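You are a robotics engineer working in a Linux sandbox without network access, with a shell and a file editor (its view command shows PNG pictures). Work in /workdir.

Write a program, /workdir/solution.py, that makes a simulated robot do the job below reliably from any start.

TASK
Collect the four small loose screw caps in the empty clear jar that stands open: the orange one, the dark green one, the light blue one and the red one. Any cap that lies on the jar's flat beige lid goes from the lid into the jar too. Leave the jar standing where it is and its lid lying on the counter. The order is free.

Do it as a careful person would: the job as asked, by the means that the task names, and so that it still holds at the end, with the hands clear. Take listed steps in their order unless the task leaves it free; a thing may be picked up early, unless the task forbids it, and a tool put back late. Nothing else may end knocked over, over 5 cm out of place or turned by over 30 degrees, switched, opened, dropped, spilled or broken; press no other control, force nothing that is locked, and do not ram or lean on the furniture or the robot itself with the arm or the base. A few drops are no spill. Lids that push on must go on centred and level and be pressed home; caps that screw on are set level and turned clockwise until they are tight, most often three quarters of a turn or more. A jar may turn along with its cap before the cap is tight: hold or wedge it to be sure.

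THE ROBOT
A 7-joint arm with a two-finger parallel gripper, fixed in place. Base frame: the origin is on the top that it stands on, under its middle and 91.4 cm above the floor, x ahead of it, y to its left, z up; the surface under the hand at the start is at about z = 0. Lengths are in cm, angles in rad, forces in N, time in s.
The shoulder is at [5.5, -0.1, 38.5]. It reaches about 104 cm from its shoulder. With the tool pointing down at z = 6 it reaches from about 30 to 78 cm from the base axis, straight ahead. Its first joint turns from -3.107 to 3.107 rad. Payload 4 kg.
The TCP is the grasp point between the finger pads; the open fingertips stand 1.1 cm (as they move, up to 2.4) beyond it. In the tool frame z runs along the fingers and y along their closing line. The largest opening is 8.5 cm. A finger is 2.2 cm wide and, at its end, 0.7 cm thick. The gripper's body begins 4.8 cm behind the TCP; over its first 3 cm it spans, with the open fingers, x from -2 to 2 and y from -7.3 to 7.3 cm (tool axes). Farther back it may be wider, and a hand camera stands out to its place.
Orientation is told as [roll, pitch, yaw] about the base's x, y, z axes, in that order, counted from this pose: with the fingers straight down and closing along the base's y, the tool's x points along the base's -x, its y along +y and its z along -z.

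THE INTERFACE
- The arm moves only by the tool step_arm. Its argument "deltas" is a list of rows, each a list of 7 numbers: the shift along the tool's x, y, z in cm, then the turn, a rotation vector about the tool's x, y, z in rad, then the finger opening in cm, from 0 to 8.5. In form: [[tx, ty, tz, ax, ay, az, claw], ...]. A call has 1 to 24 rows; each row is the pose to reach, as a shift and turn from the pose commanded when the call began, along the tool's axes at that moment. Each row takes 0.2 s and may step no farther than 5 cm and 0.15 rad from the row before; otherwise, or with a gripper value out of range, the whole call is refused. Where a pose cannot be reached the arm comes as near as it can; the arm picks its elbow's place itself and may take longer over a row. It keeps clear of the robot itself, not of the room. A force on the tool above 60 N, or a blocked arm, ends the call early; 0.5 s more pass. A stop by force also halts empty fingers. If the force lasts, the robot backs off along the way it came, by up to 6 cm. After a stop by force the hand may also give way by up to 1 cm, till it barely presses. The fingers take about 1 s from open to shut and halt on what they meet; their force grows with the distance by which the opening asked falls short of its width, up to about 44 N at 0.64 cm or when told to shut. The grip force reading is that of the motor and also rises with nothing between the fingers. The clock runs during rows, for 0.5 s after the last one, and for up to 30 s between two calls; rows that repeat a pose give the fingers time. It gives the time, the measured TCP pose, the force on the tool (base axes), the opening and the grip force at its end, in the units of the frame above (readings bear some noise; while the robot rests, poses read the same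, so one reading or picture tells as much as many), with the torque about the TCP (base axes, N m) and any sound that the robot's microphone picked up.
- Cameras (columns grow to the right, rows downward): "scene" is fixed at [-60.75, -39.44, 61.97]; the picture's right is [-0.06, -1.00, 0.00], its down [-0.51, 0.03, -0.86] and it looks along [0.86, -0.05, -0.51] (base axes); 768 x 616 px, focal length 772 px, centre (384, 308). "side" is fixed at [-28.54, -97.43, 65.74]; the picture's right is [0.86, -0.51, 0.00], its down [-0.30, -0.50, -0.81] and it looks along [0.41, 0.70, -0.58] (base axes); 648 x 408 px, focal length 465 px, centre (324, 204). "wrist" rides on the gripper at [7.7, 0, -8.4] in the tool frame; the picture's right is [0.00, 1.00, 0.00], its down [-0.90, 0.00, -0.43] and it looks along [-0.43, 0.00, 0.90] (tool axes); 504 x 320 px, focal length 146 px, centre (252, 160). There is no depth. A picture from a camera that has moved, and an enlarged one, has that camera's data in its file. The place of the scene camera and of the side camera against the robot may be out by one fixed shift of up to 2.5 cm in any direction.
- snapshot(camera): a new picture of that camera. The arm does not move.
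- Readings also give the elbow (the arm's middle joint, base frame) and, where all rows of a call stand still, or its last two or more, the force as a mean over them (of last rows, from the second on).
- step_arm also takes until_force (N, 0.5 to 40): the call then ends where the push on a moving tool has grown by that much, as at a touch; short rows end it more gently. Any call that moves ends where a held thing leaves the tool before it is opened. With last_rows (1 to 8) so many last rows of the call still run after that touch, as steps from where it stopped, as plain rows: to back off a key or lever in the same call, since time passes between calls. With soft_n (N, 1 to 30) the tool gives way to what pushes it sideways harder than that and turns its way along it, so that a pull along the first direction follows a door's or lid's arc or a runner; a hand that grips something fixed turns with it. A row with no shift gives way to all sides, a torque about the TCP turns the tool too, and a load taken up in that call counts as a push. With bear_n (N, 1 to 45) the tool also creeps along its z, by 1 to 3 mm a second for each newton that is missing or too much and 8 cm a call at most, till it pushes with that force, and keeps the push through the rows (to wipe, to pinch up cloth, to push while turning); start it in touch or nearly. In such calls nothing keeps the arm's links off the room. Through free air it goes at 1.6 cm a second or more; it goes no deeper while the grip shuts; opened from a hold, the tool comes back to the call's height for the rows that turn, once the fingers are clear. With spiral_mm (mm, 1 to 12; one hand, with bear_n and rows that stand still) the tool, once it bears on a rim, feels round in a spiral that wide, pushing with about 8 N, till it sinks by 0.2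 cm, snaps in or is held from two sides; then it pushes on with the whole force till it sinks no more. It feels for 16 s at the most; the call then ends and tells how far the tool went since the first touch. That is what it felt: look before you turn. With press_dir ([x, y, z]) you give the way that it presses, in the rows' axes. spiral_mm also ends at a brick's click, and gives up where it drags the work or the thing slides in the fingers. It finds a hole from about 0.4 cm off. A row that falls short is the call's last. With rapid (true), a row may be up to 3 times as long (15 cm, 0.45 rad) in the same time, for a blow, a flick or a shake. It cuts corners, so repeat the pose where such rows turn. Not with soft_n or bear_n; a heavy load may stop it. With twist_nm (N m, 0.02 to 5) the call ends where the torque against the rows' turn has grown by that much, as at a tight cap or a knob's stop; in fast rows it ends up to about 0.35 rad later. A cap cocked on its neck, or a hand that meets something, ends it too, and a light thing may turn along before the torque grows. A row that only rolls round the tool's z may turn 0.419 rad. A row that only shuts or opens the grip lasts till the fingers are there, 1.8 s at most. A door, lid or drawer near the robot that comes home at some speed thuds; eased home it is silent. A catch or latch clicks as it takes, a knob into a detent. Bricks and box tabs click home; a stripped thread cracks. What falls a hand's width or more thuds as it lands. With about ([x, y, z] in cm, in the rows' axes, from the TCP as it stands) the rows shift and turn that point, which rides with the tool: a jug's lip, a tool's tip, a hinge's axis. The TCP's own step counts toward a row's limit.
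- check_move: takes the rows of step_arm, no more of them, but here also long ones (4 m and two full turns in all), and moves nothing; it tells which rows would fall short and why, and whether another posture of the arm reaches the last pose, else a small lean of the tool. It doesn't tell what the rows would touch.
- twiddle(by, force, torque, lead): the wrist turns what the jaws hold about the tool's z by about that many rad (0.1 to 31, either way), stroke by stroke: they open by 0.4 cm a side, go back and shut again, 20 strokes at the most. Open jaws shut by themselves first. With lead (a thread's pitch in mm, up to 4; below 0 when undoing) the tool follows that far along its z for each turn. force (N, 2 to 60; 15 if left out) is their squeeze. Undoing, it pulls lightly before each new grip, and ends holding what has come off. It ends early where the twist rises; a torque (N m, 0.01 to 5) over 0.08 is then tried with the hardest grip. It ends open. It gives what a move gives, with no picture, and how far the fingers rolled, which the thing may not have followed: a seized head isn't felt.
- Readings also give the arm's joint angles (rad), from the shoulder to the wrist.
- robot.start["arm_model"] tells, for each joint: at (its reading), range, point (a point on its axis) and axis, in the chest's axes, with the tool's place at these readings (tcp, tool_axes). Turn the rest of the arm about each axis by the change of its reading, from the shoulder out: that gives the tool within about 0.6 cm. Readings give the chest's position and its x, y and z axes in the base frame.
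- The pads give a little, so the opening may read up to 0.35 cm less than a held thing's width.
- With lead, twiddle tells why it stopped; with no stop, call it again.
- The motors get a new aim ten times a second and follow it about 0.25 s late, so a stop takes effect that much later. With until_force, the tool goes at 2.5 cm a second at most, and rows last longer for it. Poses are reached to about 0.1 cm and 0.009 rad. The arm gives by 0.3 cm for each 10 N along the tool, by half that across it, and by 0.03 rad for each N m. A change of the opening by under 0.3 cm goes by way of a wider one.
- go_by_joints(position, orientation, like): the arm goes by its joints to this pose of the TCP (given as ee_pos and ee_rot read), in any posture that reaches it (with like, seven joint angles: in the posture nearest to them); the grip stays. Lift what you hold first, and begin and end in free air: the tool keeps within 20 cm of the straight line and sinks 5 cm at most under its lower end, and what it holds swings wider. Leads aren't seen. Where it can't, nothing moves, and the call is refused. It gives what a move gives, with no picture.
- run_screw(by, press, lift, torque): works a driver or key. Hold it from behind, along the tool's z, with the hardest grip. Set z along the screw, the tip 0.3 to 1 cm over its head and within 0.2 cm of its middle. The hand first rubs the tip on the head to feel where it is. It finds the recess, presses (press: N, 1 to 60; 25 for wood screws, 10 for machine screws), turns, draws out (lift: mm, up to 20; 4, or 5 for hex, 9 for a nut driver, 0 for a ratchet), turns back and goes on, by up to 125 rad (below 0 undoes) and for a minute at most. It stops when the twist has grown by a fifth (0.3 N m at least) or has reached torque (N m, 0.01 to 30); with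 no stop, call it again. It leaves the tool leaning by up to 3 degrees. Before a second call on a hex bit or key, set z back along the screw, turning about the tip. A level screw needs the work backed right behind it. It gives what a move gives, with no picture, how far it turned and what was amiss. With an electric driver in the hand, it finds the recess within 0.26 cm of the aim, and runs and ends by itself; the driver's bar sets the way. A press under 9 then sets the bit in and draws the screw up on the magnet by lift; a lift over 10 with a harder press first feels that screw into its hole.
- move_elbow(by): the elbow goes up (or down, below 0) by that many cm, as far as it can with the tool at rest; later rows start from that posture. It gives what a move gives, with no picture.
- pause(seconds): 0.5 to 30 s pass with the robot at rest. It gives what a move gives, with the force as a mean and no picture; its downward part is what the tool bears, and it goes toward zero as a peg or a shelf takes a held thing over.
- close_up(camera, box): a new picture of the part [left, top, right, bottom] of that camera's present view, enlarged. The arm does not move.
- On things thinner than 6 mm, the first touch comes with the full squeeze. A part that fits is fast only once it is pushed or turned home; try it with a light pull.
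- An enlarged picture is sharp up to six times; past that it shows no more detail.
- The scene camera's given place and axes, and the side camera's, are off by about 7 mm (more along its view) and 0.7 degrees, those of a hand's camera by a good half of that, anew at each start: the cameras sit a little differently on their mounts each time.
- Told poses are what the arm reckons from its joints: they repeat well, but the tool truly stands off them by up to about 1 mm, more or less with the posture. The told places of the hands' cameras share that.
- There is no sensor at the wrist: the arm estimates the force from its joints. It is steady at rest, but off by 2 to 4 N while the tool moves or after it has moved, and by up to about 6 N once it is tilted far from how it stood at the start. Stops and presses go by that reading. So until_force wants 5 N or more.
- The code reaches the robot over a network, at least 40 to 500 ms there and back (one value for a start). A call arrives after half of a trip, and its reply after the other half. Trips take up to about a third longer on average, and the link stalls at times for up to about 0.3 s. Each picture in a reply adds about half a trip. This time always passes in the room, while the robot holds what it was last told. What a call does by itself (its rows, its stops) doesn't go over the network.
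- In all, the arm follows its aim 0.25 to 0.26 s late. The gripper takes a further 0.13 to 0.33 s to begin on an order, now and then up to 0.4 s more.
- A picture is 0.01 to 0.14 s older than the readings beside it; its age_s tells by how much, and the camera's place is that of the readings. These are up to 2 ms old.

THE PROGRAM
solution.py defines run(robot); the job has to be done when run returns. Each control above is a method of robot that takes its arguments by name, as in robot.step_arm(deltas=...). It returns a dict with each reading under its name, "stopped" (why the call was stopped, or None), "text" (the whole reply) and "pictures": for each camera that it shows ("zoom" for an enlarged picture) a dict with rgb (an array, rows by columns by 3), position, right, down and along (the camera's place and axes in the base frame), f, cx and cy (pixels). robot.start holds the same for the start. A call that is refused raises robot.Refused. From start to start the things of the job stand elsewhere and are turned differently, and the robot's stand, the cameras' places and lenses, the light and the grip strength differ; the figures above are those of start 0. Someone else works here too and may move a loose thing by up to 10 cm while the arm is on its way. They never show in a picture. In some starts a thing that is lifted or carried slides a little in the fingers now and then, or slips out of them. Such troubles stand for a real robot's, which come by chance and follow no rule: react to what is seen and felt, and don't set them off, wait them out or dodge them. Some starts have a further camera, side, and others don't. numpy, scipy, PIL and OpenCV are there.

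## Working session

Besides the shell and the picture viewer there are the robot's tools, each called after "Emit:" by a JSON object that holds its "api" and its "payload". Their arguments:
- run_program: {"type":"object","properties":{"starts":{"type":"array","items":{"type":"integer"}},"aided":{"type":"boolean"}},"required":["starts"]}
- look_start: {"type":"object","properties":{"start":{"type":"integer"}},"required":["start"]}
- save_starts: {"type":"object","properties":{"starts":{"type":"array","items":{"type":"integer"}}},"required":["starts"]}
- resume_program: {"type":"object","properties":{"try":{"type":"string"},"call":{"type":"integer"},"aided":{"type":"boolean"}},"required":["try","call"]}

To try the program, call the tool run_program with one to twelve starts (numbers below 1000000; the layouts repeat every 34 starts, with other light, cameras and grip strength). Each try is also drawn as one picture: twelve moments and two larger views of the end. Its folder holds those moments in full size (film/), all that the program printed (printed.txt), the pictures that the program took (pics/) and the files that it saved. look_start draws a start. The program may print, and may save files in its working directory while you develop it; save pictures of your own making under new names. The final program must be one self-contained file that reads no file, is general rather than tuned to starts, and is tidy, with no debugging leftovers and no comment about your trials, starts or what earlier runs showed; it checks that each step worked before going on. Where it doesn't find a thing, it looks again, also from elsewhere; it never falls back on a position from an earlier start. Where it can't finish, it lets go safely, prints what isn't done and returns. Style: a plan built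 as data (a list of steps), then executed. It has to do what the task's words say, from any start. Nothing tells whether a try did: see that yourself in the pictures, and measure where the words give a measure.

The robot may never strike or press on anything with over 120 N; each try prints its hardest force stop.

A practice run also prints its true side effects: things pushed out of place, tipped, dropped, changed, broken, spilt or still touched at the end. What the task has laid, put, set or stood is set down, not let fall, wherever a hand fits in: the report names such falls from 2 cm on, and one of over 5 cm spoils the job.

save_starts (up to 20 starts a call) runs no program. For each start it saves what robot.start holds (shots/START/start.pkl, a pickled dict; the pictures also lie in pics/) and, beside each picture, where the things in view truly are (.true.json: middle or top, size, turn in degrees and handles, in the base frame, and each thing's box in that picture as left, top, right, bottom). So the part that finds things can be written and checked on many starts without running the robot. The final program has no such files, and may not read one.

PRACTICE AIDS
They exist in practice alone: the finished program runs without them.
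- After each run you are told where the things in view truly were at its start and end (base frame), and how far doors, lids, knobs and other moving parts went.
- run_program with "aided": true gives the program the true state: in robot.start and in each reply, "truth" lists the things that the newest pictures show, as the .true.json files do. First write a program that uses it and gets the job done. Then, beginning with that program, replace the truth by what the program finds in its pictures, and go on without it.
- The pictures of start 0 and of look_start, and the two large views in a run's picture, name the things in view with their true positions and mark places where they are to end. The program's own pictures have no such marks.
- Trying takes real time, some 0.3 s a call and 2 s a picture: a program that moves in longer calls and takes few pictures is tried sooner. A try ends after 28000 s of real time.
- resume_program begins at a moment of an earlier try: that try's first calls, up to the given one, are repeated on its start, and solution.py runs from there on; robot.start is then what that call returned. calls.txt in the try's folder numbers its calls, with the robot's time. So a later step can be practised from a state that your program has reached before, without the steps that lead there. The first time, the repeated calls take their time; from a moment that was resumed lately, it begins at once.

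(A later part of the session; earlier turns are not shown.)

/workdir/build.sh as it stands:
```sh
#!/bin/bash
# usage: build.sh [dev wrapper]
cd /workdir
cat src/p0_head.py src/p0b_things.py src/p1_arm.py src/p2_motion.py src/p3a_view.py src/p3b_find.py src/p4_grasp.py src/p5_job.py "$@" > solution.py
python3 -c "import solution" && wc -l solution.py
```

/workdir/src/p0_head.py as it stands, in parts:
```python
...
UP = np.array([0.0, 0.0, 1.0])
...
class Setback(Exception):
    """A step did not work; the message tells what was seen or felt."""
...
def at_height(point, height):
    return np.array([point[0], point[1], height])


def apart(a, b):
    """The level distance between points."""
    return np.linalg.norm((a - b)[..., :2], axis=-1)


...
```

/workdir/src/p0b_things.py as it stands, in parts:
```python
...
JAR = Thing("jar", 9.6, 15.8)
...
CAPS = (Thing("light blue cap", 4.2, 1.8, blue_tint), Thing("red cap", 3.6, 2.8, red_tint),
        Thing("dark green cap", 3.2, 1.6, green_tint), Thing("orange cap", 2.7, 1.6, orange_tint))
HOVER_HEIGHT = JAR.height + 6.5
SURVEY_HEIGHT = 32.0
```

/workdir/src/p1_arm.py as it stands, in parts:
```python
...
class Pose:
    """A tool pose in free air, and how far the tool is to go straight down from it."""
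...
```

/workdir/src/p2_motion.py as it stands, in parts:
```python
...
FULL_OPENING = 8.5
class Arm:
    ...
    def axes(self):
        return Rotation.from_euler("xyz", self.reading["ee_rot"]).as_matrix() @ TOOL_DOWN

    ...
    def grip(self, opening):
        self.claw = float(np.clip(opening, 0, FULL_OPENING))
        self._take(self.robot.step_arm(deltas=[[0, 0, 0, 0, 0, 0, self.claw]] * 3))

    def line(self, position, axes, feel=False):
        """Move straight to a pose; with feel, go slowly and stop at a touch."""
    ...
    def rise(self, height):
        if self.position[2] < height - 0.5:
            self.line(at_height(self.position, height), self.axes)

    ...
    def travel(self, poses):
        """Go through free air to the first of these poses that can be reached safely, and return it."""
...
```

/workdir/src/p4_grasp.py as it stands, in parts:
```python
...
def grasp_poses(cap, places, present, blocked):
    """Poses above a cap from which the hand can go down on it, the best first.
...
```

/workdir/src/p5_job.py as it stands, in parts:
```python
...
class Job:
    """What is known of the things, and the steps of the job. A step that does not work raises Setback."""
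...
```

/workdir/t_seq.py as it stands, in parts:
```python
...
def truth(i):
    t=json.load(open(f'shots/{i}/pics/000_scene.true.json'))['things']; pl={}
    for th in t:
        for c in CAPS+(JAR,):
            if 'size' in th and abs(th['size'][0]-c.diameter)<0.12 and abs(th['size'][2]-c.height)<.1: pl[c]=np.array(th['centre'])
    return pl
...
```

View /workdir/runs/011_start202/film.png

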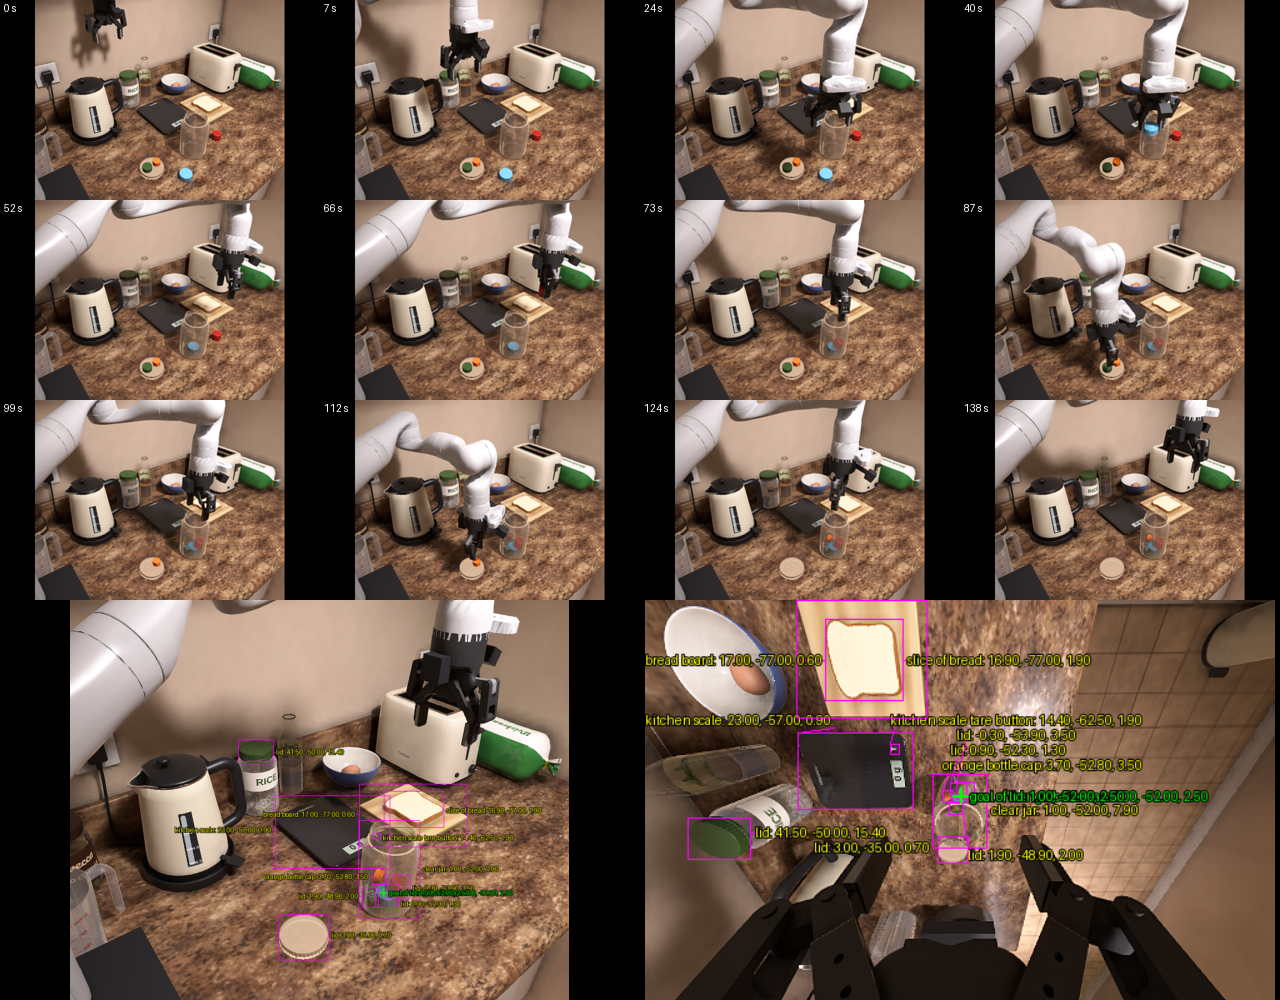

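```bash
cd /workdir; cat dev_collect.py; cat parts.py; cat data.py; cat runs/011_start202/calls.txt | sed -n 60,90p; cp solution.py /workdir/good_v1.py
```

```text
from dataclasses import replace
import pickle
LOG=[]
def run(robot):
    np.set_printoptions(precision=2,suppress=True,linewidth=200)
    arm=Arm(robot); pl={}; full={}
    v0=View.of(robot.start['pictures']['wrist'])
    mount=(arm.axes.T@(v0.origin-arm.position), arm.axes.T@v0.axes)
    def note(r,tag):
        for t in r.get('truth',[]):
            if 'size' not in t: continue
            key=None
            for c in CAPS+(JAR,):
                if abs(t['size'][0]-c.diameter)<0.12 and abs(t['size'][2]-c.height)<.1: key=c
            if key is None:
                key='lid' if abs(t['size'][0]-8.2)<.1 else None
            if key is None: print('odd',t); continue
            c=np.array(t['centre']); nm=key if key=='lid' else key.name
            if key in pl and np.linalg.norm(c-pl[key])>0.3 and key is not held[0]: print('  MOVED',tag,arm.reading['time'],nm,pl[key],c,t['tilt'],'tcp',arm.position)
            pl[key]=c; full[nm]=t
    held=[None]
    def keep(p,tag,r):
        d={k:v for k,v in p.items() if k!='rgb'}; d['png']=cv2.imencode('.png',p['rgb'][...,::-1])[1].tobytes()
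        LOG.append(dict(tag=tag,pic=d,truth=dict(full),tcp=arm.position,axes=arm.axes,opening=arm.opening))
    def look(tag,target,zoom):
        v=replace(v0,origin=arm.position+arm.axes@mount[0],axes=arm.axes@mount[1])
        half=v.size/zoom/2; m=np.clip(v.pixels(np.array(target)),half,v.size-half)
        r=robot.close_up(camera='wrist',box=np.r_[m-half,m+half].round().astype(int).tolist())
        note(r,tag); keep(r['pictures']['zoom'],tag,r)
    def scene(tag):
        r=robot.snapshot(camera='scene'); note(r,tag); keep(r['pictures']['scene'],tag,r)
    def say(tag):
        r=arm.reading; print(tag,r['time'],r['ee_pos'],'F',r['force'],'open',r['opening'],r['grasp_force'],'el',r['elbow'],r['stopped'],[l for l in r['text'].split('\n') if 'hear' in l])
    try:
        note(robot.start,'start'); keep(robot.start['pictures']['scene'],'scene',None)
        c=np.mean([pl[x] for x in CAPS],0); g=c.copy(); c[2]=SURVEY_HEIGHT
        arm.travel([Pose(c+[0,8,0],tool_axes(0))]); say('s1'); look('survey',g,2)
        arm.travel([Pose(c+[0,-8,0],tool_axes(0))]); look('survey',g,2)
        arm.travel([Pose(c+[0,2,0],tool_axes(y)) for y in (np.pi/2,-np.pi/2)]); say('s3'); look('survey',g,2)
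        todo=list(CAPS); n=0
        while todo and n<8:
            cap=todo[0]; n+=1
            try:
                p=arm.travel(grasp_poses(cap,{k:v for k,v in pl.items() if k in todo or k is JAR},arm.axes,[]))
                arm.grip(cap.diameter+SPARE_OPENING); was=pl[cap]; say('hover '+cap.name)
                look('hover '+cap.name,was,1.5)
                if np.linalg.norm(pl[cap]-was)>.5: continue
                low=p.position-p.dip*UP
                arm.line(low+(cap.height+2.5)*UP,p.axes,feel=True); look('near '+cap.name,was,2)
                if np.linalg.norm(pl[cap]-was)>.5: raise Setback('moved')
                arm.line(low,p.axes,feel=True); held[0]=cap
                arm.grip(0); say('grip'); look('grip '+cap.name,was,2); o=pl[cap]-arm.position
                arm.line(p.position,p.axes); say('lift')
                j=pl[JAR].copy(); j[2]=HOVER_HEIGHT
                p=arm.travel([Pose(j,p.axes,4)]); look('carry '+cap.name,[*j[:2],RING_HEIGHT],1.5); say('carry'); print('   slid',pl[cap]-arm.position-o,full[cap.name]['tilt'])
                j=pl[JAR].copy(); j[2]=JAR.height+0.3+tip_reach(cap.diameter)
                arm.line(j,p.axes,feel=True)
                arm.grip(arm.opening+1.2); say('open')
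                j[2]=HOVER_HEIGHT; arm.line(j,p.axes); arm.claw=FULL_OPENING
                j[:2]-=(p.axes@mount[0])[:2]; j[2]+=2
                arm.travel([Pose(j,p.axes)]); look('check '+cap.name,[*pl[JAR][:2],2],2); held[0]=None
                print('   in jar',pl[cap]-pl[JAR],full[cap.name]['tilt'])
                if np.linalg.norm((pl[cap]-pl[JAR])[:2])<4.8: todo.pop(0)
            except Setback as e:
                print('SETBACK',e); say('sb'); print(arm.reading['text'][:400]); held[0]=None
                arm.wait(2); arm.grip(cap.diameter+SPARE_OPENING)
                arm.line(np.r_[arm.position[:2],SURVEY_HEIGHT],arm.axes); look('after setback',pl[cap],1.5); scene('scene after setback')
        arm.travel([Pose(c,tool_axes(0))]); look('end',g,2); scene('scene end')
    finally:
        pickle.dump(LOG,open('log.pkl','wb'))
import glob
exec(''.join(open(f).read() for f in sorted(glob.glob('/workdir/src/p0_*.py'))+sorted(f for f in glob.glob('/workdir/src/p*.py') if 'p0_' not in f)))
from data import *
np.set_printoptions(precision=2,suppress=True,linewidth=200)
def calib(L):
    S=[e for e in L if e['tag']=='survey'][:3]
    c=np.mean([e['tcp'] for e in S],0)
    return mount_error([(p,counter_matches(*p,c)) for p in combinations([View.of(pic(e)) for e in S],2)])
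import json,pickle
NAMES=[c.name for c in CAPS]
def start_items(cams=('scene',),ids=range(40)):
    for i in ids:
        s=pickle.load(open(f'/workdir/shots/{i}/start.pkl','rb'))
        for cam in cams:
            tr={}
            for th in json.load(open(f'/workdir/shots/{i}/pics/000_{cam}.true.json'))['things']:
                for c in CAPS+(JAR,):
                    if 'size' in th and abs(th['size'][0]-c.diameter)<0.12 and abs(th['size'][2]-c.height)<.1: tr[c.name]=th
            yield i,cam,View.of(s['pictures'][cam]),tr
def wrist_items(pattern='runs/009_*',tags=None):
    for r,L in load(pattern).items():
        err=calib(L)
        for e in L:
            if e['tag'].startswith('scene') or (tags and e['tag'].split()[0] not in tags): continue
            yield r,e,View.of(pic(e)).remounted(err),e['truth']
def sil(v,c,centre,shrink=0):
    a=np.linspace(0,2*np.pi,32,endpoint=False); r=c.diameter/2-shrink
    P=np.vstack([np.c_[r*np.cos(a),r*np.sin(a),np.full(32,s*(c.height/2-shrink))] for s in(-1,1)])+centre
    m=np.zeros(v.rgb.shape[:2],np.uint8); px=v.pixels(P)
    if np.abs(px).max()>5000: return m>0
    cv2.fillConvexPoly(m,cv2.convexHull((px*16).astype(np.int32)),1,shift=4); return m>0
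import pickle,glob,cv2,numpy as np
def load(pattern='runs/009_*'):
    out={}
    for f in sorted(glob.glob(pattern+'/log.pkl')):
        L=pickle.load(open(f,'rb'))
        for e in L:
            e['run']=f.split('/')[1]
        out[f.split('/')[1]]=L
    return out
def pic(e):
    p=dict(e['pic']); p['rgb']=cv2.imdecode(np.frombuffer(p.pop('png'),np.uint8),1)[...,::-1].copy(); return p
def sheet(ims,cols,name,scale=1):
    ims=[cv2.resize(i[...,::-1].copy() if i.ndim==3 else cv2.cvtColor(i,cv2.COLOR_GRAY2BGR),None,fx=scale,fy=scale,interpolation=cv2.INTER_AREA) for i in ims]
    while len(ims)%cols: ims.append(np.zeros_like(ims[0]))
    cv2.imwrite(name,np.vstack([np.hstack(ims[r:r+cols]) for r in range(0,len(ims),cols)]))
60 101.0 s close_up
61 103.4 s step_arm
62 105.3 s step_arm
63 105.4 s close_up
64 111.5 s step_arm
65 111.6 s close_up
66 113.8 s step_arm
67 115.6 s step_arm
68 117.5 s step_arm
69 119.3 s step_arm
70 119.4 s close_up
71 121.5 s step_arm
72 123.4 s step_arm
73 124.4 s step_arm
74 125.6 s step_arm
75 125.6 s close_up
76 127.3 s step_arm
77 127.4 s close_up
78 129.4 s step_arm
79 129.4 s close_up
80 134.9 s go_by_joints
81 135.7 s step_arm
82 135.8 s close_up
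83 137.5 s step_arm
```

```bash
cd /workdir; cat > dev_fault.py <<'EOF'


# ======== practice wrapper: injects faults; never part of the final file
import os, sys, pickle, io, time, traceback, hashlib
_run = run
SCENARIOS = __SCEN__
class Proxy:
    def __init__(s, robot, log):
        s.r = robot; s.start = robot.start; s.Refused = robot.Refused; s.truth = {}; s.log = log; s.pics = []; s.tag = ''; s.last = robot.start
        s.note(robot.start)
    def note(s, r):
        for t in r.get('truth', []):
            if 'size' not in t: continue
            for c in CAPS + (JAR,):
                if abs(t['size'][0]-c.diameter) < .12 and abs(t['size'][2]-c.height) < .1: s.truth[c.name] = t
            if abs(t['size'][0]-8.2) < .1: s.truth['lid'] = t
    def at(s, c): return np.array(s.truth[c if isinstance(c, str) else c.name]['centre'])
    def __getattr__(s, n):
        f = getattr(s.r, n)
        def call(**k):
            r = f(**k); s.note(r)
            if 'ee_pos' in r: s.last = r
            if r.get('stopped') or 'hear' in r['text']: s.log('   reply', n, r.get('stopped'), [l for l in r['text'].split('\n') if 'hear' in l])
            if n in ('close_up', 'snapshot'):
                for cam, p in r['pictures'].items():
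                    d = {k: v for k, v in p.items() if k != 'rgb'}; d['png'] = cv2.imencode('.png', p['rgb'][..., ::-1])[1].tobytes()
                    s.pics.append(dict(tag=s.tag, cam=cam, pic=d, truth=dict(s.truth), err=s.job.eyes.error.copy() if hasattr(s, 'job') else None, time=s.last['time']))
            return r
        return call
    def __hasattr__(s, n): return n in s.__dict__
def run(robot):
    np.set_printoptions(precision=2, suppress=True, linewidth=200)
    out = open('dev.txt', 'w')
    def log(*a): print(*a, file=out, flush=True)
    px = Proxy(robot, log); px.__dict__['job'] = Job(px)
    seed = int(hashlib.md5(robot.start['pictures']['scene']['rgb'].tobytes()).hexdigest()[:8], 16)
    rng = np.random.default_rng(seed)
    scen = SCENARIOS[seed % len(SCENARIOS)]
    log('cwd', os.getcwd(), 'scenario', scen)
    def refresh(): px.snapshot(camera='scene'); px.snapshot(camera='wrist')
    def move_cap(job, cap, to, lay=False, drop=0):
        arm = job.arm; arm.rise(HOVER_HEIGHT); refresh()
        pl = {c: px.at(c) for c in CAPS + (JAR,)}
        pl = {c: p for c, p in pl.items() if c is JAR or apart(p, pl[JAR]) > 4.8}
        goal = {**pl, cap: np.r_[to[:2], cap.height/2 + drop]}
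        ok = {p.axes.tobytes() for p in grasp_poses(cap, goal, arm.axes, [])}
        cand = [p for p in grasp_poses(cap, pl, arm.axes, []) if p.axes[2, 2] < -.99]
        p = arm.travel(cand); arm.grip(cap.diameter + 2.2)
        arm.line(p.position - p.dip*UP, p.axes); arm.grip(0); arm.rise(HOVER_HEIGHT)
        cand = [p for p in grasp_poses(cap, goal, arm.axes, []) if (p.axes[2, 2] < -.99) != lay]
        if lay: cand.sort(key=lambda p: -p.axes[2, 2], reverse=True)
        p = arm.travel(cand); arm.line(p.position - (p.dip - (0.7 if lay else 0.05))*UP, p.axes)
        arm.grip(cap.diameter + 1.5); arm.rise(SURVEY_HEIGHT); arm.grip(FULL_OPENING); refresh()
        log('  FAULT moved', cap.name, 'to', px.at(cap), px.truth[cap.name]['tilt'])
    def free_spot(cap, kind):
        for _ in range(2000):
            if kind == 'jar':
                a = rng.uniform(0, 2*np.pi); to = px.at(JAR) + (4.8 + cap.diameter/2 + rng.uniform(.6, 2.5))*np.array([np.cos(a), np.sin(a), 0])
            elif kind == 'lid':
                a = rng.uniform(0, 2*np.pi); to = px.at('lid') + (4.1 + cap.diameter/2 + rng.uniform(.2, 1))*np.array([np.cos(a), np.sin(a), 0])
            else:
                a = rng.uniform(0, 2*np.pi); to = px.at(cap) + rng.uniform(3, 10)*np.array([np.cos(a), np.sin(a), 0])
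            if to[0] > 10 or to[0] < -17 or to[1] > -20: continue
            if apart(to, px.at(JAR)) < 4.8 + cap.diameter/2 + .5 or apart(to, px.at('lid')) < 4.1 + cap.diameter/2 + .2: continue
            if any(apart(to, px.at(c)) < (c.diameter + cap.diameter)/2 + 1.0 for c in CAPS if c is not cap): continue
            return to
    def let_fall(job):
        a = job.arm; o = a.opening; a.grip(o + 1.5); a.grip(0); refresh()
    victims = list(rng.permutation(4)[:scen.get('n', 1)]); victims = [CAPS[i] for i in victims]
    done = set()
    def wrap(name):
        orig = getattr(Job, name)
        def f(job, thing):
            px.__dict__['job'] = job; px.tag = f'{name} {thing.name if thing else ""}'
            k = scen['kind']; hit = thing in victims and thing not in done
            if hit and k == 'move' and name == 'approach':
                done.add(thing); move_cap(job, thing, free_spot(thing, scen['to']), scen.get('lay', False), scen.get('drop', 0))
            if hit and k == 'lift' and name == 'carry':
                done.add(thing); job.arm.rise(rng.uniform(*scen['h'])); let_fall(job); log('  FAULT dropped', thing.name, px.at(thing), px.truth[thing.name]['tilt'])
            if hit and k == 'mid' and name == 'carry':
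                done.add(thing); job.arm.rise(HOVER_HEIGHT); d = job.arm.position - px.at(JAR); d[2] = 0
                to = px.at(JAR) + d/np.linalg.norm(d)*rng.uniform(*scen['r'])
                job.arm.travel([Pose(at_height(to, HOVER_HEIGHT), job.arm.axes)]); let_fall(job); log('  FAULT dropped', thing.name, px.at(thing), px.truth[thing.name]['tilt'])
            if hit and k == 'jar' and name == scen['at']:
                done.add(thing); a = rng.uniform(0, 7); d = rng.uniform(*scen['d'])*np.array([np.cos(a), np.sin(a), 0]); job.places[JAR] = job.places[JAR] + d; log('  FAULT jar belief', d)
            if hit and k == 'stop' and name == 'release':
                done.add(thing); raise Setback('injected')
            t0 = time.process_time()
            try: orig(job, thing)
            finally:
                err = {c.name.split()[-2 if c is not JAR else 0]: (p - px.at(c)).round(2).tolist() for c, p in job.places.items() if name in ('overlook', 'inspect') or c is thing}
                log(f"{px.last['time']:.0f}s", px.tag, f'cpu {time.process_time()-t0:.1f}', err, 'open', job.arm.opening, 'lean %.2f' % np.arccos(min(1, -job.arm.axes[2, 2])) if name == 'grasp' else '')
        f.__name__ = name; setattr(Job, name, f)
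    for n in 'clear_hand overlook locate approach grasp carry release confirm inspect'.split(): wrap(n)
    global CAP_ACTIONS
    CAP_ACTIONS = tuple(getattr(Job, a.__name__) for a in CAP_ACTIONS)
    so = sys.stdout; sys.stdout = out
    try:
        if scen.get('noside'): px.start = {**px.start, 'pictures': {k: v for k, v in px.start['pictures'].items() if k != 'side'}}
        _run(px)
    except Exception: log(traceback.format_exc())
    finally:
        sys.stdout = so; refresh()
        log('END', {c.name: ('in' if apart(px.at(c), px.at(JAR)) < 4.5 else px.at(c).tolist()) for c in CAPS})
        pickle.dump(px.pics, open('log.pkl', 'wb'))
EOF
cat > mk.sh <<'EOF'
#!/bin/bash
# usage: mk.sh "<python list of scenarios>"
cd /workdir; python3 - "$1" <<'P'
import sys
open('/tmp/w.py','w').write(open('dev_fault.py').read().replace('__SCEN__',sys.argv[1]))
P
./build.sh /tmp/w.py
EOF
chmod +x mk.sh; ./mk.sh "[dict(kind='lift',h=(5,22),n=2),dict(kind='mid',r=(3.5,9),n=2)]"
```

```text
953 solution.py
```

Emit:
{"api": "run_program", "payload": {"starts": [212,213,214,215,216,217], "aided": true}}

```text
start 212: the program ran to its end; ended at 265 s after 129 calls; force stops 0; side effects: none; picture: runs/012_start212/film.png
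truly, at the start (base frame, cm): orange bottle cap middle [3.0, -37.0, 2.3], turned -90.0 degrees; clear jar middle [1.0, -52.0, 7.9], turned -90.0 degrees; lid middle [3.0, -33.2, 2.3], turned -90.0 degrees; lid middle [-6.0, -42.0, 0.9], turned -90.0 degrees; lid middle [0.0, -64.0, 1.4], turned -90.0 degrees; kettle lid middle [33.0, -28.6, 21.5], turned to -0.0 degrees (shut 0.0, open 82.0); lid middle [41.5, -50.0, 15.4], turned -90.0 degrees; kettle middle [33.0, -31.4, 11.4], turned -90.0 degrees; kettle base plug middle [48.8, -19.0, 21.6], turned -90.0 degrees; kettle switch middle [23.3, -33.8, 3.8], turned to 0.0 degrees (shut 0.0, open 14.0); jar of rice middle [41.5, -50.0, 7.9], turned -90.0 degrees; kettle base middle [33.0, -28.2, 1.2], turned -90.0 degrees; oil bottle middle [40.8, -60.6, 10.9], turned 41.0 degrees; kettle base cord middle [46.4, -19.6, 6.8]; lid middle [40.0, -8.0, 13.4], turned -90.0 degrees; kitchen scale middle [23.0, -57.0, 0.9], turned -90.0 degrees
truly, at the end (base frame, cm): orange bottle cap middle [0.3, -52.2, 3.0], turned -94.0 degrees; clear jar middle [1.0, -52.0, 7.9], turned -90.0 degrees; lid middle [-2.0, -53.1, 2.0], turned -65.0 degrees; lid middle [0.9, -52.1, 1.3], turned -90.0 degrees; lid middle [3.3, -51.3, 3.9], turned -66.0 degrees; kitchen scale tare button middle [14.4, -62.5, 1.9], slid to -0.0 (shut 0.0, open 0.2); slice of bread middle [16.9, -77.0, 1.9]; kitchen scale middle [23.0, -57.0, 0.9], turned -90.0 degrees; bread board middle [17.0, -77.0, 0.6], turned -90.0 degrees; lid middle [3.0, -35.0, 0.7], turned -90.0 degrees
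truly, parts that move: kettle lid turns from 0 (shut) to 82 (open) degrees: -0 at the start, -0 to -0 on the way, -0 at the end; kettle switch turns from 0 (shut) to 14 (open) degrees: 0 at the start, 0 to 0 on the way, 0 at the end; kitchen scale tare button slides from 0 (shut) to 2 (open) mm: -0 at the start, -0 to -0 on the way, -0 at the end; toaster cancel button slides from 0 (shut) to 2 (open) mm: -0 at the start, -0 to -0 on the way, -0 at the end; toaster browning dial turns from 0 (shut) to 250 (open) degrees: 100 at the start, 100 to 100 on the way, 100 at the end

start 213: the program ran to its end; ended at 310 s after 195 calls; force stops 0; side effects: none; picture: runs/012_start213/film.png
truly, at the start (base frame, cm): orange bottle cap middle [3.0, -37.0, 2.3], turned -90.0 degrees; clear jar middle [1.0, -52.0, 7.9], turned -90.0 degrees; lid middle [3.0, -33.2, 2.3], turned -90.0 degrees; lid middle [-6.0, -42.0, 0.9], turned -90.0 degrees; lid middle [0.0, -64.0, 1.4], turned -90.0 degrees; kettle lid middle [33.0, -28.6, 21.5], turned to -0.0 degrees (shut 0.0, open 82.0); lid middle [41.5, -50.0, 15.4], turned -90.0 degrees; kettle base plug middle [48.8, -19.0, 21.6], turned -90.0 degrees; kettle middle [33.0, -31.4, 11.4], turned -90.0 degrees; jar of rice middle [41.5, -50.0, 7.9], turned -90.0 degrees; kettle switch middle [23.3, -33.8, 3.8], turned to 0.0 degrees (shut 0.0, open 14.0); oil bottle middle [42.5, -61.0, 10.9], turned -90.0 degrees; kettle base middle [33.0, -28.2, 1.2], turned -90.0 degrees; kettle base cord middle [46.4, -19.6, 6.8]; lid middle [40.0, -8.0, 13.4], turned -90.0 degrees; kitchen scale middle [23.0, -57.0, 0.9], turned -90.0 degrees
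truly, at the end (base frame, cm): orange bottle cap middle [-0.6, -49.6, 1.7], turned -145.0 degrees; clear jar middle [1.0, -52.0, 7.9], turned -90.0 degrees; lid middle [1.1, -52.1, 4.2], turned -89.0 degrees; lid middle [1.0, -51.9, 1.8], turned -94.0 degrees; kitchen scale tare button middle [14.4, -62.5, 1.9], slid to -0.0 (shut 0.0, open 0.2); slice of bread middle [16.9, -77.0, 1.9]; kitchen scale middle [23.0, -57.0, 0.9], turned -90.0 degrees; bread board middle [17.0, -77.0, 0.6], turned -90.0 degrees; lid middle [3.0, -35.0, 0.7], turned -90.0 degrees; lid middle [41.5, -50.0, 15.4], turned -90.0 degrees
truly, parts that move: kettle lid turns from 0 (shut) to 82 (open) degrees: -0 at the start, -0 to -0 on the way, -0 at the end; kettle switch turns from 0 (shut) to 14 (open) degrees: 0 at the start, 0 to 0 on the way, 0 at the end; kitchen scale tare button slides from 0 (shut) to 2 (open) mm: -0 at the start, -0 to -0 on the way, -0 at the end; toaster browning dial turns from 0 (shut) to 250 (open) degrees: 100 at the start, 100 to 100 on the way, 100 at the end; toaster cancel button slides from 0 (shut) to 2 (open) mm: -0 at the start, -0 to -0 on the way, -0 at the end

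start 214: the program ran to its end; ended at 455 s after 307 calls; force stops 0; side effects: dish soap/cap on the floor; picture: runs/012_start214/film.png
truly, at the start (base frame, cm): orange bottle cap middle [3.0, -37.0, 2.3], turned -90.0 degrees; clear jar middle [1.0, -52.0, 7.9], turned -90.0 degrees; lid middle [3.0, -33.2, 2.3], turned -90.0 degrees; lid middle [-6.0, -42.0, 0.9], turned -90.0 degrees; lid middle [0.0, -64.0, 1.4], turned -90.0 degrees; kettle lid middle [33.0, -28.6, 21.5], turned to -0.0 degrees (shut 0.0, open 82.0); kettle switch middle [23.3, -33.8, 3.8], turned to 0.0 degrees (shut 0.0, open 14.0); kettle middle [33.0, -31.4, 11.4], turned -90.0 degrees; lid middle [41.5, -50.0, 15.4], turned -90.0 degrees; lid middle [3.0, -35.0, 0.8], turned -90.0 degrees
truly, at the end (base frame, cm): orange bottle cap middle [-0.1, -49.6, 1.7], turned -168.0 degrees; clear jar middle [1.0, -52.0, 7.9], turned -90.0 degrees; lid middle [1.1, -52.0, 4.0], turned -90.0 degrees; lid middle [1.0, -52.0, 1.8], turned -93.0 degrees; kitchen scale tare button middle [14.4, -62.5, 1.9], slid to -0.0 (shut 0.0, open 0.2); slice of bread middle [16.9, -77.0, 1.9]; kitchen scale middle [23.0, -57.0, 0.9], turned -90.0 degrees; bread board middle [17.0, -77.0, 0.6], turned -90.0 degrees; lid middle [3.0, -35.0, 0.7], turned -90.0 degrees
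truly, parts that move: kettle lid turns from 0 (shut) to 82 (open) degrees: -0 at the start, -0 to -0 on the way, -0 at the end; kettle switch turns from 0 (shut) to 14 (open) degrees: 0 at the start, 0 to 0 on the way, 0 at the end; kitchen scale tare button slides from 0 (shut) to 2 (open) mm: -0 at the start, -0 to -0 on the way, -0 at the end; toaster browning dial turns from 0 (shut) to 250 (open) degrees: 100 at the start, 100 to 100 on the way, 100 at the end; toaster cancel button slides from 0 (shut) to 2 (open) mm: -0 at the start, -0 to -0 on the way, -0 at the end; plate drawer slides from 0 (shut) to 450 (open) mm: 0 at the start, 0 to 0 on the way, 0 at the end

start 215: the program ran to its end; ended at 208 s after 125 calls; force stops 0; side effects: none; picture: runs/012_start215/film.png
truly, at the start (base frame, cm): orange bottle cap middle [3.0, -32.0, 2.3], turned -90.0 degrees; clear jar middle [1.0, -47.0, 7.9], turned -90.0 degrees; lid middle [3.0, -28.2, 2.3], turned -90.0 degrees; lid middle [-6.0, -37.0, 0.9], turned -90.0 degrees; lid middle [0.0, -59.0, 1.4], turned -90.0 degrees; kettle lid middle [33.0, -23.6, 21.5], turned to -0.0 degrees (shut 0.0, open 82.0); lid middle [41.5, -45.0, 15.4], turned -90.0 degrees; kettle switch middle [23.3, -28.8, 3.8], turned to 0.0 degrees (shut 0.0, open 14.0); kettle middle [33.0, -26.4, 11.4], turned -90.0 degrees; lid middle [3.0, -30.0, 0.8], turned -90.0 degrees
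truly, at the end (base frame, cm): orange bottle cap middle [-0.7, -44.5, 3.3], turned -170.0 degrees; clear jar middle [1.0, -47.0, 7.9], turned -90.0 degrees; lid middle [1.1, -47.1, 3.0], turned -89.0 degrees; lid middle [0.9, -46.8, 1.3], turned -88.0 degrees; lid middle [0.9, -46.8, 5.0], turned -92.0 degrees; kitchen scale tare button middle [14.4, -57.5, 1.9], slid to -0.0 (shut 0.0, open 0.2); slice of bread middle [16.9, -72.0, 1.9]; kitchen scale middle [23.0, -52.0, 0.9], turned -90.0 degrees; bread board middle [17.0, -72.0, 0.6], turned -90.0 degrees; lid middle [3.0, -30.0, 0.7], turned -90.0 degrees; lid middle [41.5, -45.0, 15.4], turned -90.0 degrees
truly, parts that move: kettle lid turns from 0 (shut) to 82 (open) degrees: -0 at the start, -0 to -0 on the way, -0 at the end; kettle switch turns from 0 (shut) to 14 (open) degrees: 0 at the start, 0 to 0 on the way, 0 at the end; kitchen scale tare button slides from 0 (shut) to 2 (open) mm: -0 at the start, -0 to -0 on the way, -0 at the end; toaster cancel button slides from 0 (shut) to 2 (open) mm: -0 at the start, -0 to -0 on the way, -0 at the end; toaster browning dial turns from 0 (shut) to 250 (open) degrees: 100 at the start, 100 to 100 on the way, 100 at the end; plate drawer slides from 0 (shut) to 450 (open) mm: 0 at the start, 0 to 0 on the way, 0 at the end

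start 216: the program ran to its end; ended at 429 s after 303 calls; force stops 0; side effects: none; picture: runs/012_start216/film.png
truly, at the start (base frame, cm): orange bottle cap middle [3.0, -42.0, 2.3], turned -90.0 degrees; clear jar middle [1.0, -57.0, 7.9], turned -90.0 degrees; lid middle [3.0, -38.2, 2.3], turned -90.0 degrees; lid middle [-6.0, -47.0, 0.9], turned -90.0 degrees; lid middle [0.0, -69.0, 1.4], turned -90.0 degrees; lid middle [3.0, -40.0, 0.8], turned -90.0 degrees
truly, at the end (base frame, cm): orange bottle cap middle [-1.7, -55.8, 2.9], turned -130.0 degrees; clear jar middle [1.0, -57.0, 7.9], turned -90.0 degrees; lid middle [2.1, -57.3, 5.8], turned -88.0 degrees; lid middle [1.1, -56.9, 1.3], turned -88.0 degrees; lid middle [1.2, -57.1, 3.6], turned -94.0 degrees; kitchen scale tare button middle [14.4, -67.5, 1.9], slid to -0.0 (shut 0.0, open 0.2); slice of bread middle [16.9, -82.0, 1.9]; kitchen scale middle [23.0, -62.0, 0.9], turned -90.0 degrees; bread board middle [17.0, -82.0, 0.6], turned -90.0 degrees; lid middle [3.0, -40.0, 0.7], turned -90.0 degrees; lid middle [41.5, -55.0, 15.4], turned -90.0 degrees
truly, parts that move: kettle lid turns from 0 (shut) to 82 (open) degrees: -0 at the start, -0 to -0 on the way, -0 at the end; kettle switch turns from 0 (shut) to 14 (open) degrees: 0 at the start, 0 to 0 on the way, 0 at the end; kitchen scale tare button slides from 0 (shut) to 2 (open) mm: -0 at the start, -0 to -0 on the way, -0 at the end; toaster cancel button slides from 0 (shut) to 2 (open) mm: -0 at the start, -0 to -0 on the way, -0 at the end; toaster browning dial turns from 0 (shut) to 250 (open) degrees: 100 at the start, 100 to 100 on the way, 100 at the end; plate drawer slides from 0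 (shut) to 450 (open) mm: 0 at the start, 0 to 0 on the way, 0 at the end

start 217: the program ran to its end; ended at 235 s after 144 calls; force stops 0; side effects: none; picture: runs/012_start217/film.png
truly, at the start (base frame, cm): orange bottle cap middle [3.0, -37.0, 2.3], turned -90.0 degrees; clear jar middle [1.0, -52.0, 7.9], turned -90.0 degrees; lid middle [3.0, -33.2, 2.3], turned -90.0 degrees; lid middle [-6.0, -42.0, 0.9], turned -90.0 degrees; lid middle [0.0, -64.0, 1.4], turned -90.0 degrees; lid middle [3.0, -35.0, 0.8], turned -90.0 degrees
truly, at the end (base frame, cm): orange bottle cap middle [-0.2, -49.4, 6.5], turned -14.0 degrees; clear jar middle [1.0, -52.0, 7.9], turned -90.0 degrees; lid middle [0.6, -51.9, 4.2], turned -126.0 degrees; lid middle [1.1, -52.1, 1.8], turned -94.0 degrees; kitchen scale tare button middle [14.4, -62.5, 1.9], slid to -0.0 (shut 0.0, open 0.2); slice of bread middle [16.9, -77.0, 1.9]; kitchen scale middle [23.0, -57.0, 0.9], turned -90.0 degrees; bread board middle [17.0, -77.0, 0.6], turned -90.0 degrees; lid middle [3.0, -35.0, 0.7], turned -90.0 degrees; lid middle [41.5, -50.0, 15.4], turned -90.0 degrees
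truly, parts that move: kettle lid turns from 0 (shut) to 82 (open) degrees: -0 at the start, -0 to -0 on the way, -0 at the end; kettle switch turns from 0 (shut) to 14 (open) degrees: 0 at the start, 0 to 0 on the way, 0 at the end; kitchen scale tare button slides from 0 (shut) to 2 (open) mm: -0 at the start, -0 to -0 on the way, -0 at the end; tea drawer slides from 0 (shut) to 450 (open) mm: 0 at the start, 0 to 0 on the way, 0 at the end; top right drawer slides from 0 (shut) to 450 (open) mm: 0 at the start, 0 to 0 on the way, 0 at the end; toaster cancel button slides from 0 (shut) to 2 (open) mm: -0 at the start, -0 to -0 on the way, -0 at the end; toaster browning dial turns from 0 (shut) to 250 (open) degrees: 100 at the start, 100 to 100 on the way, 100 at the end
```

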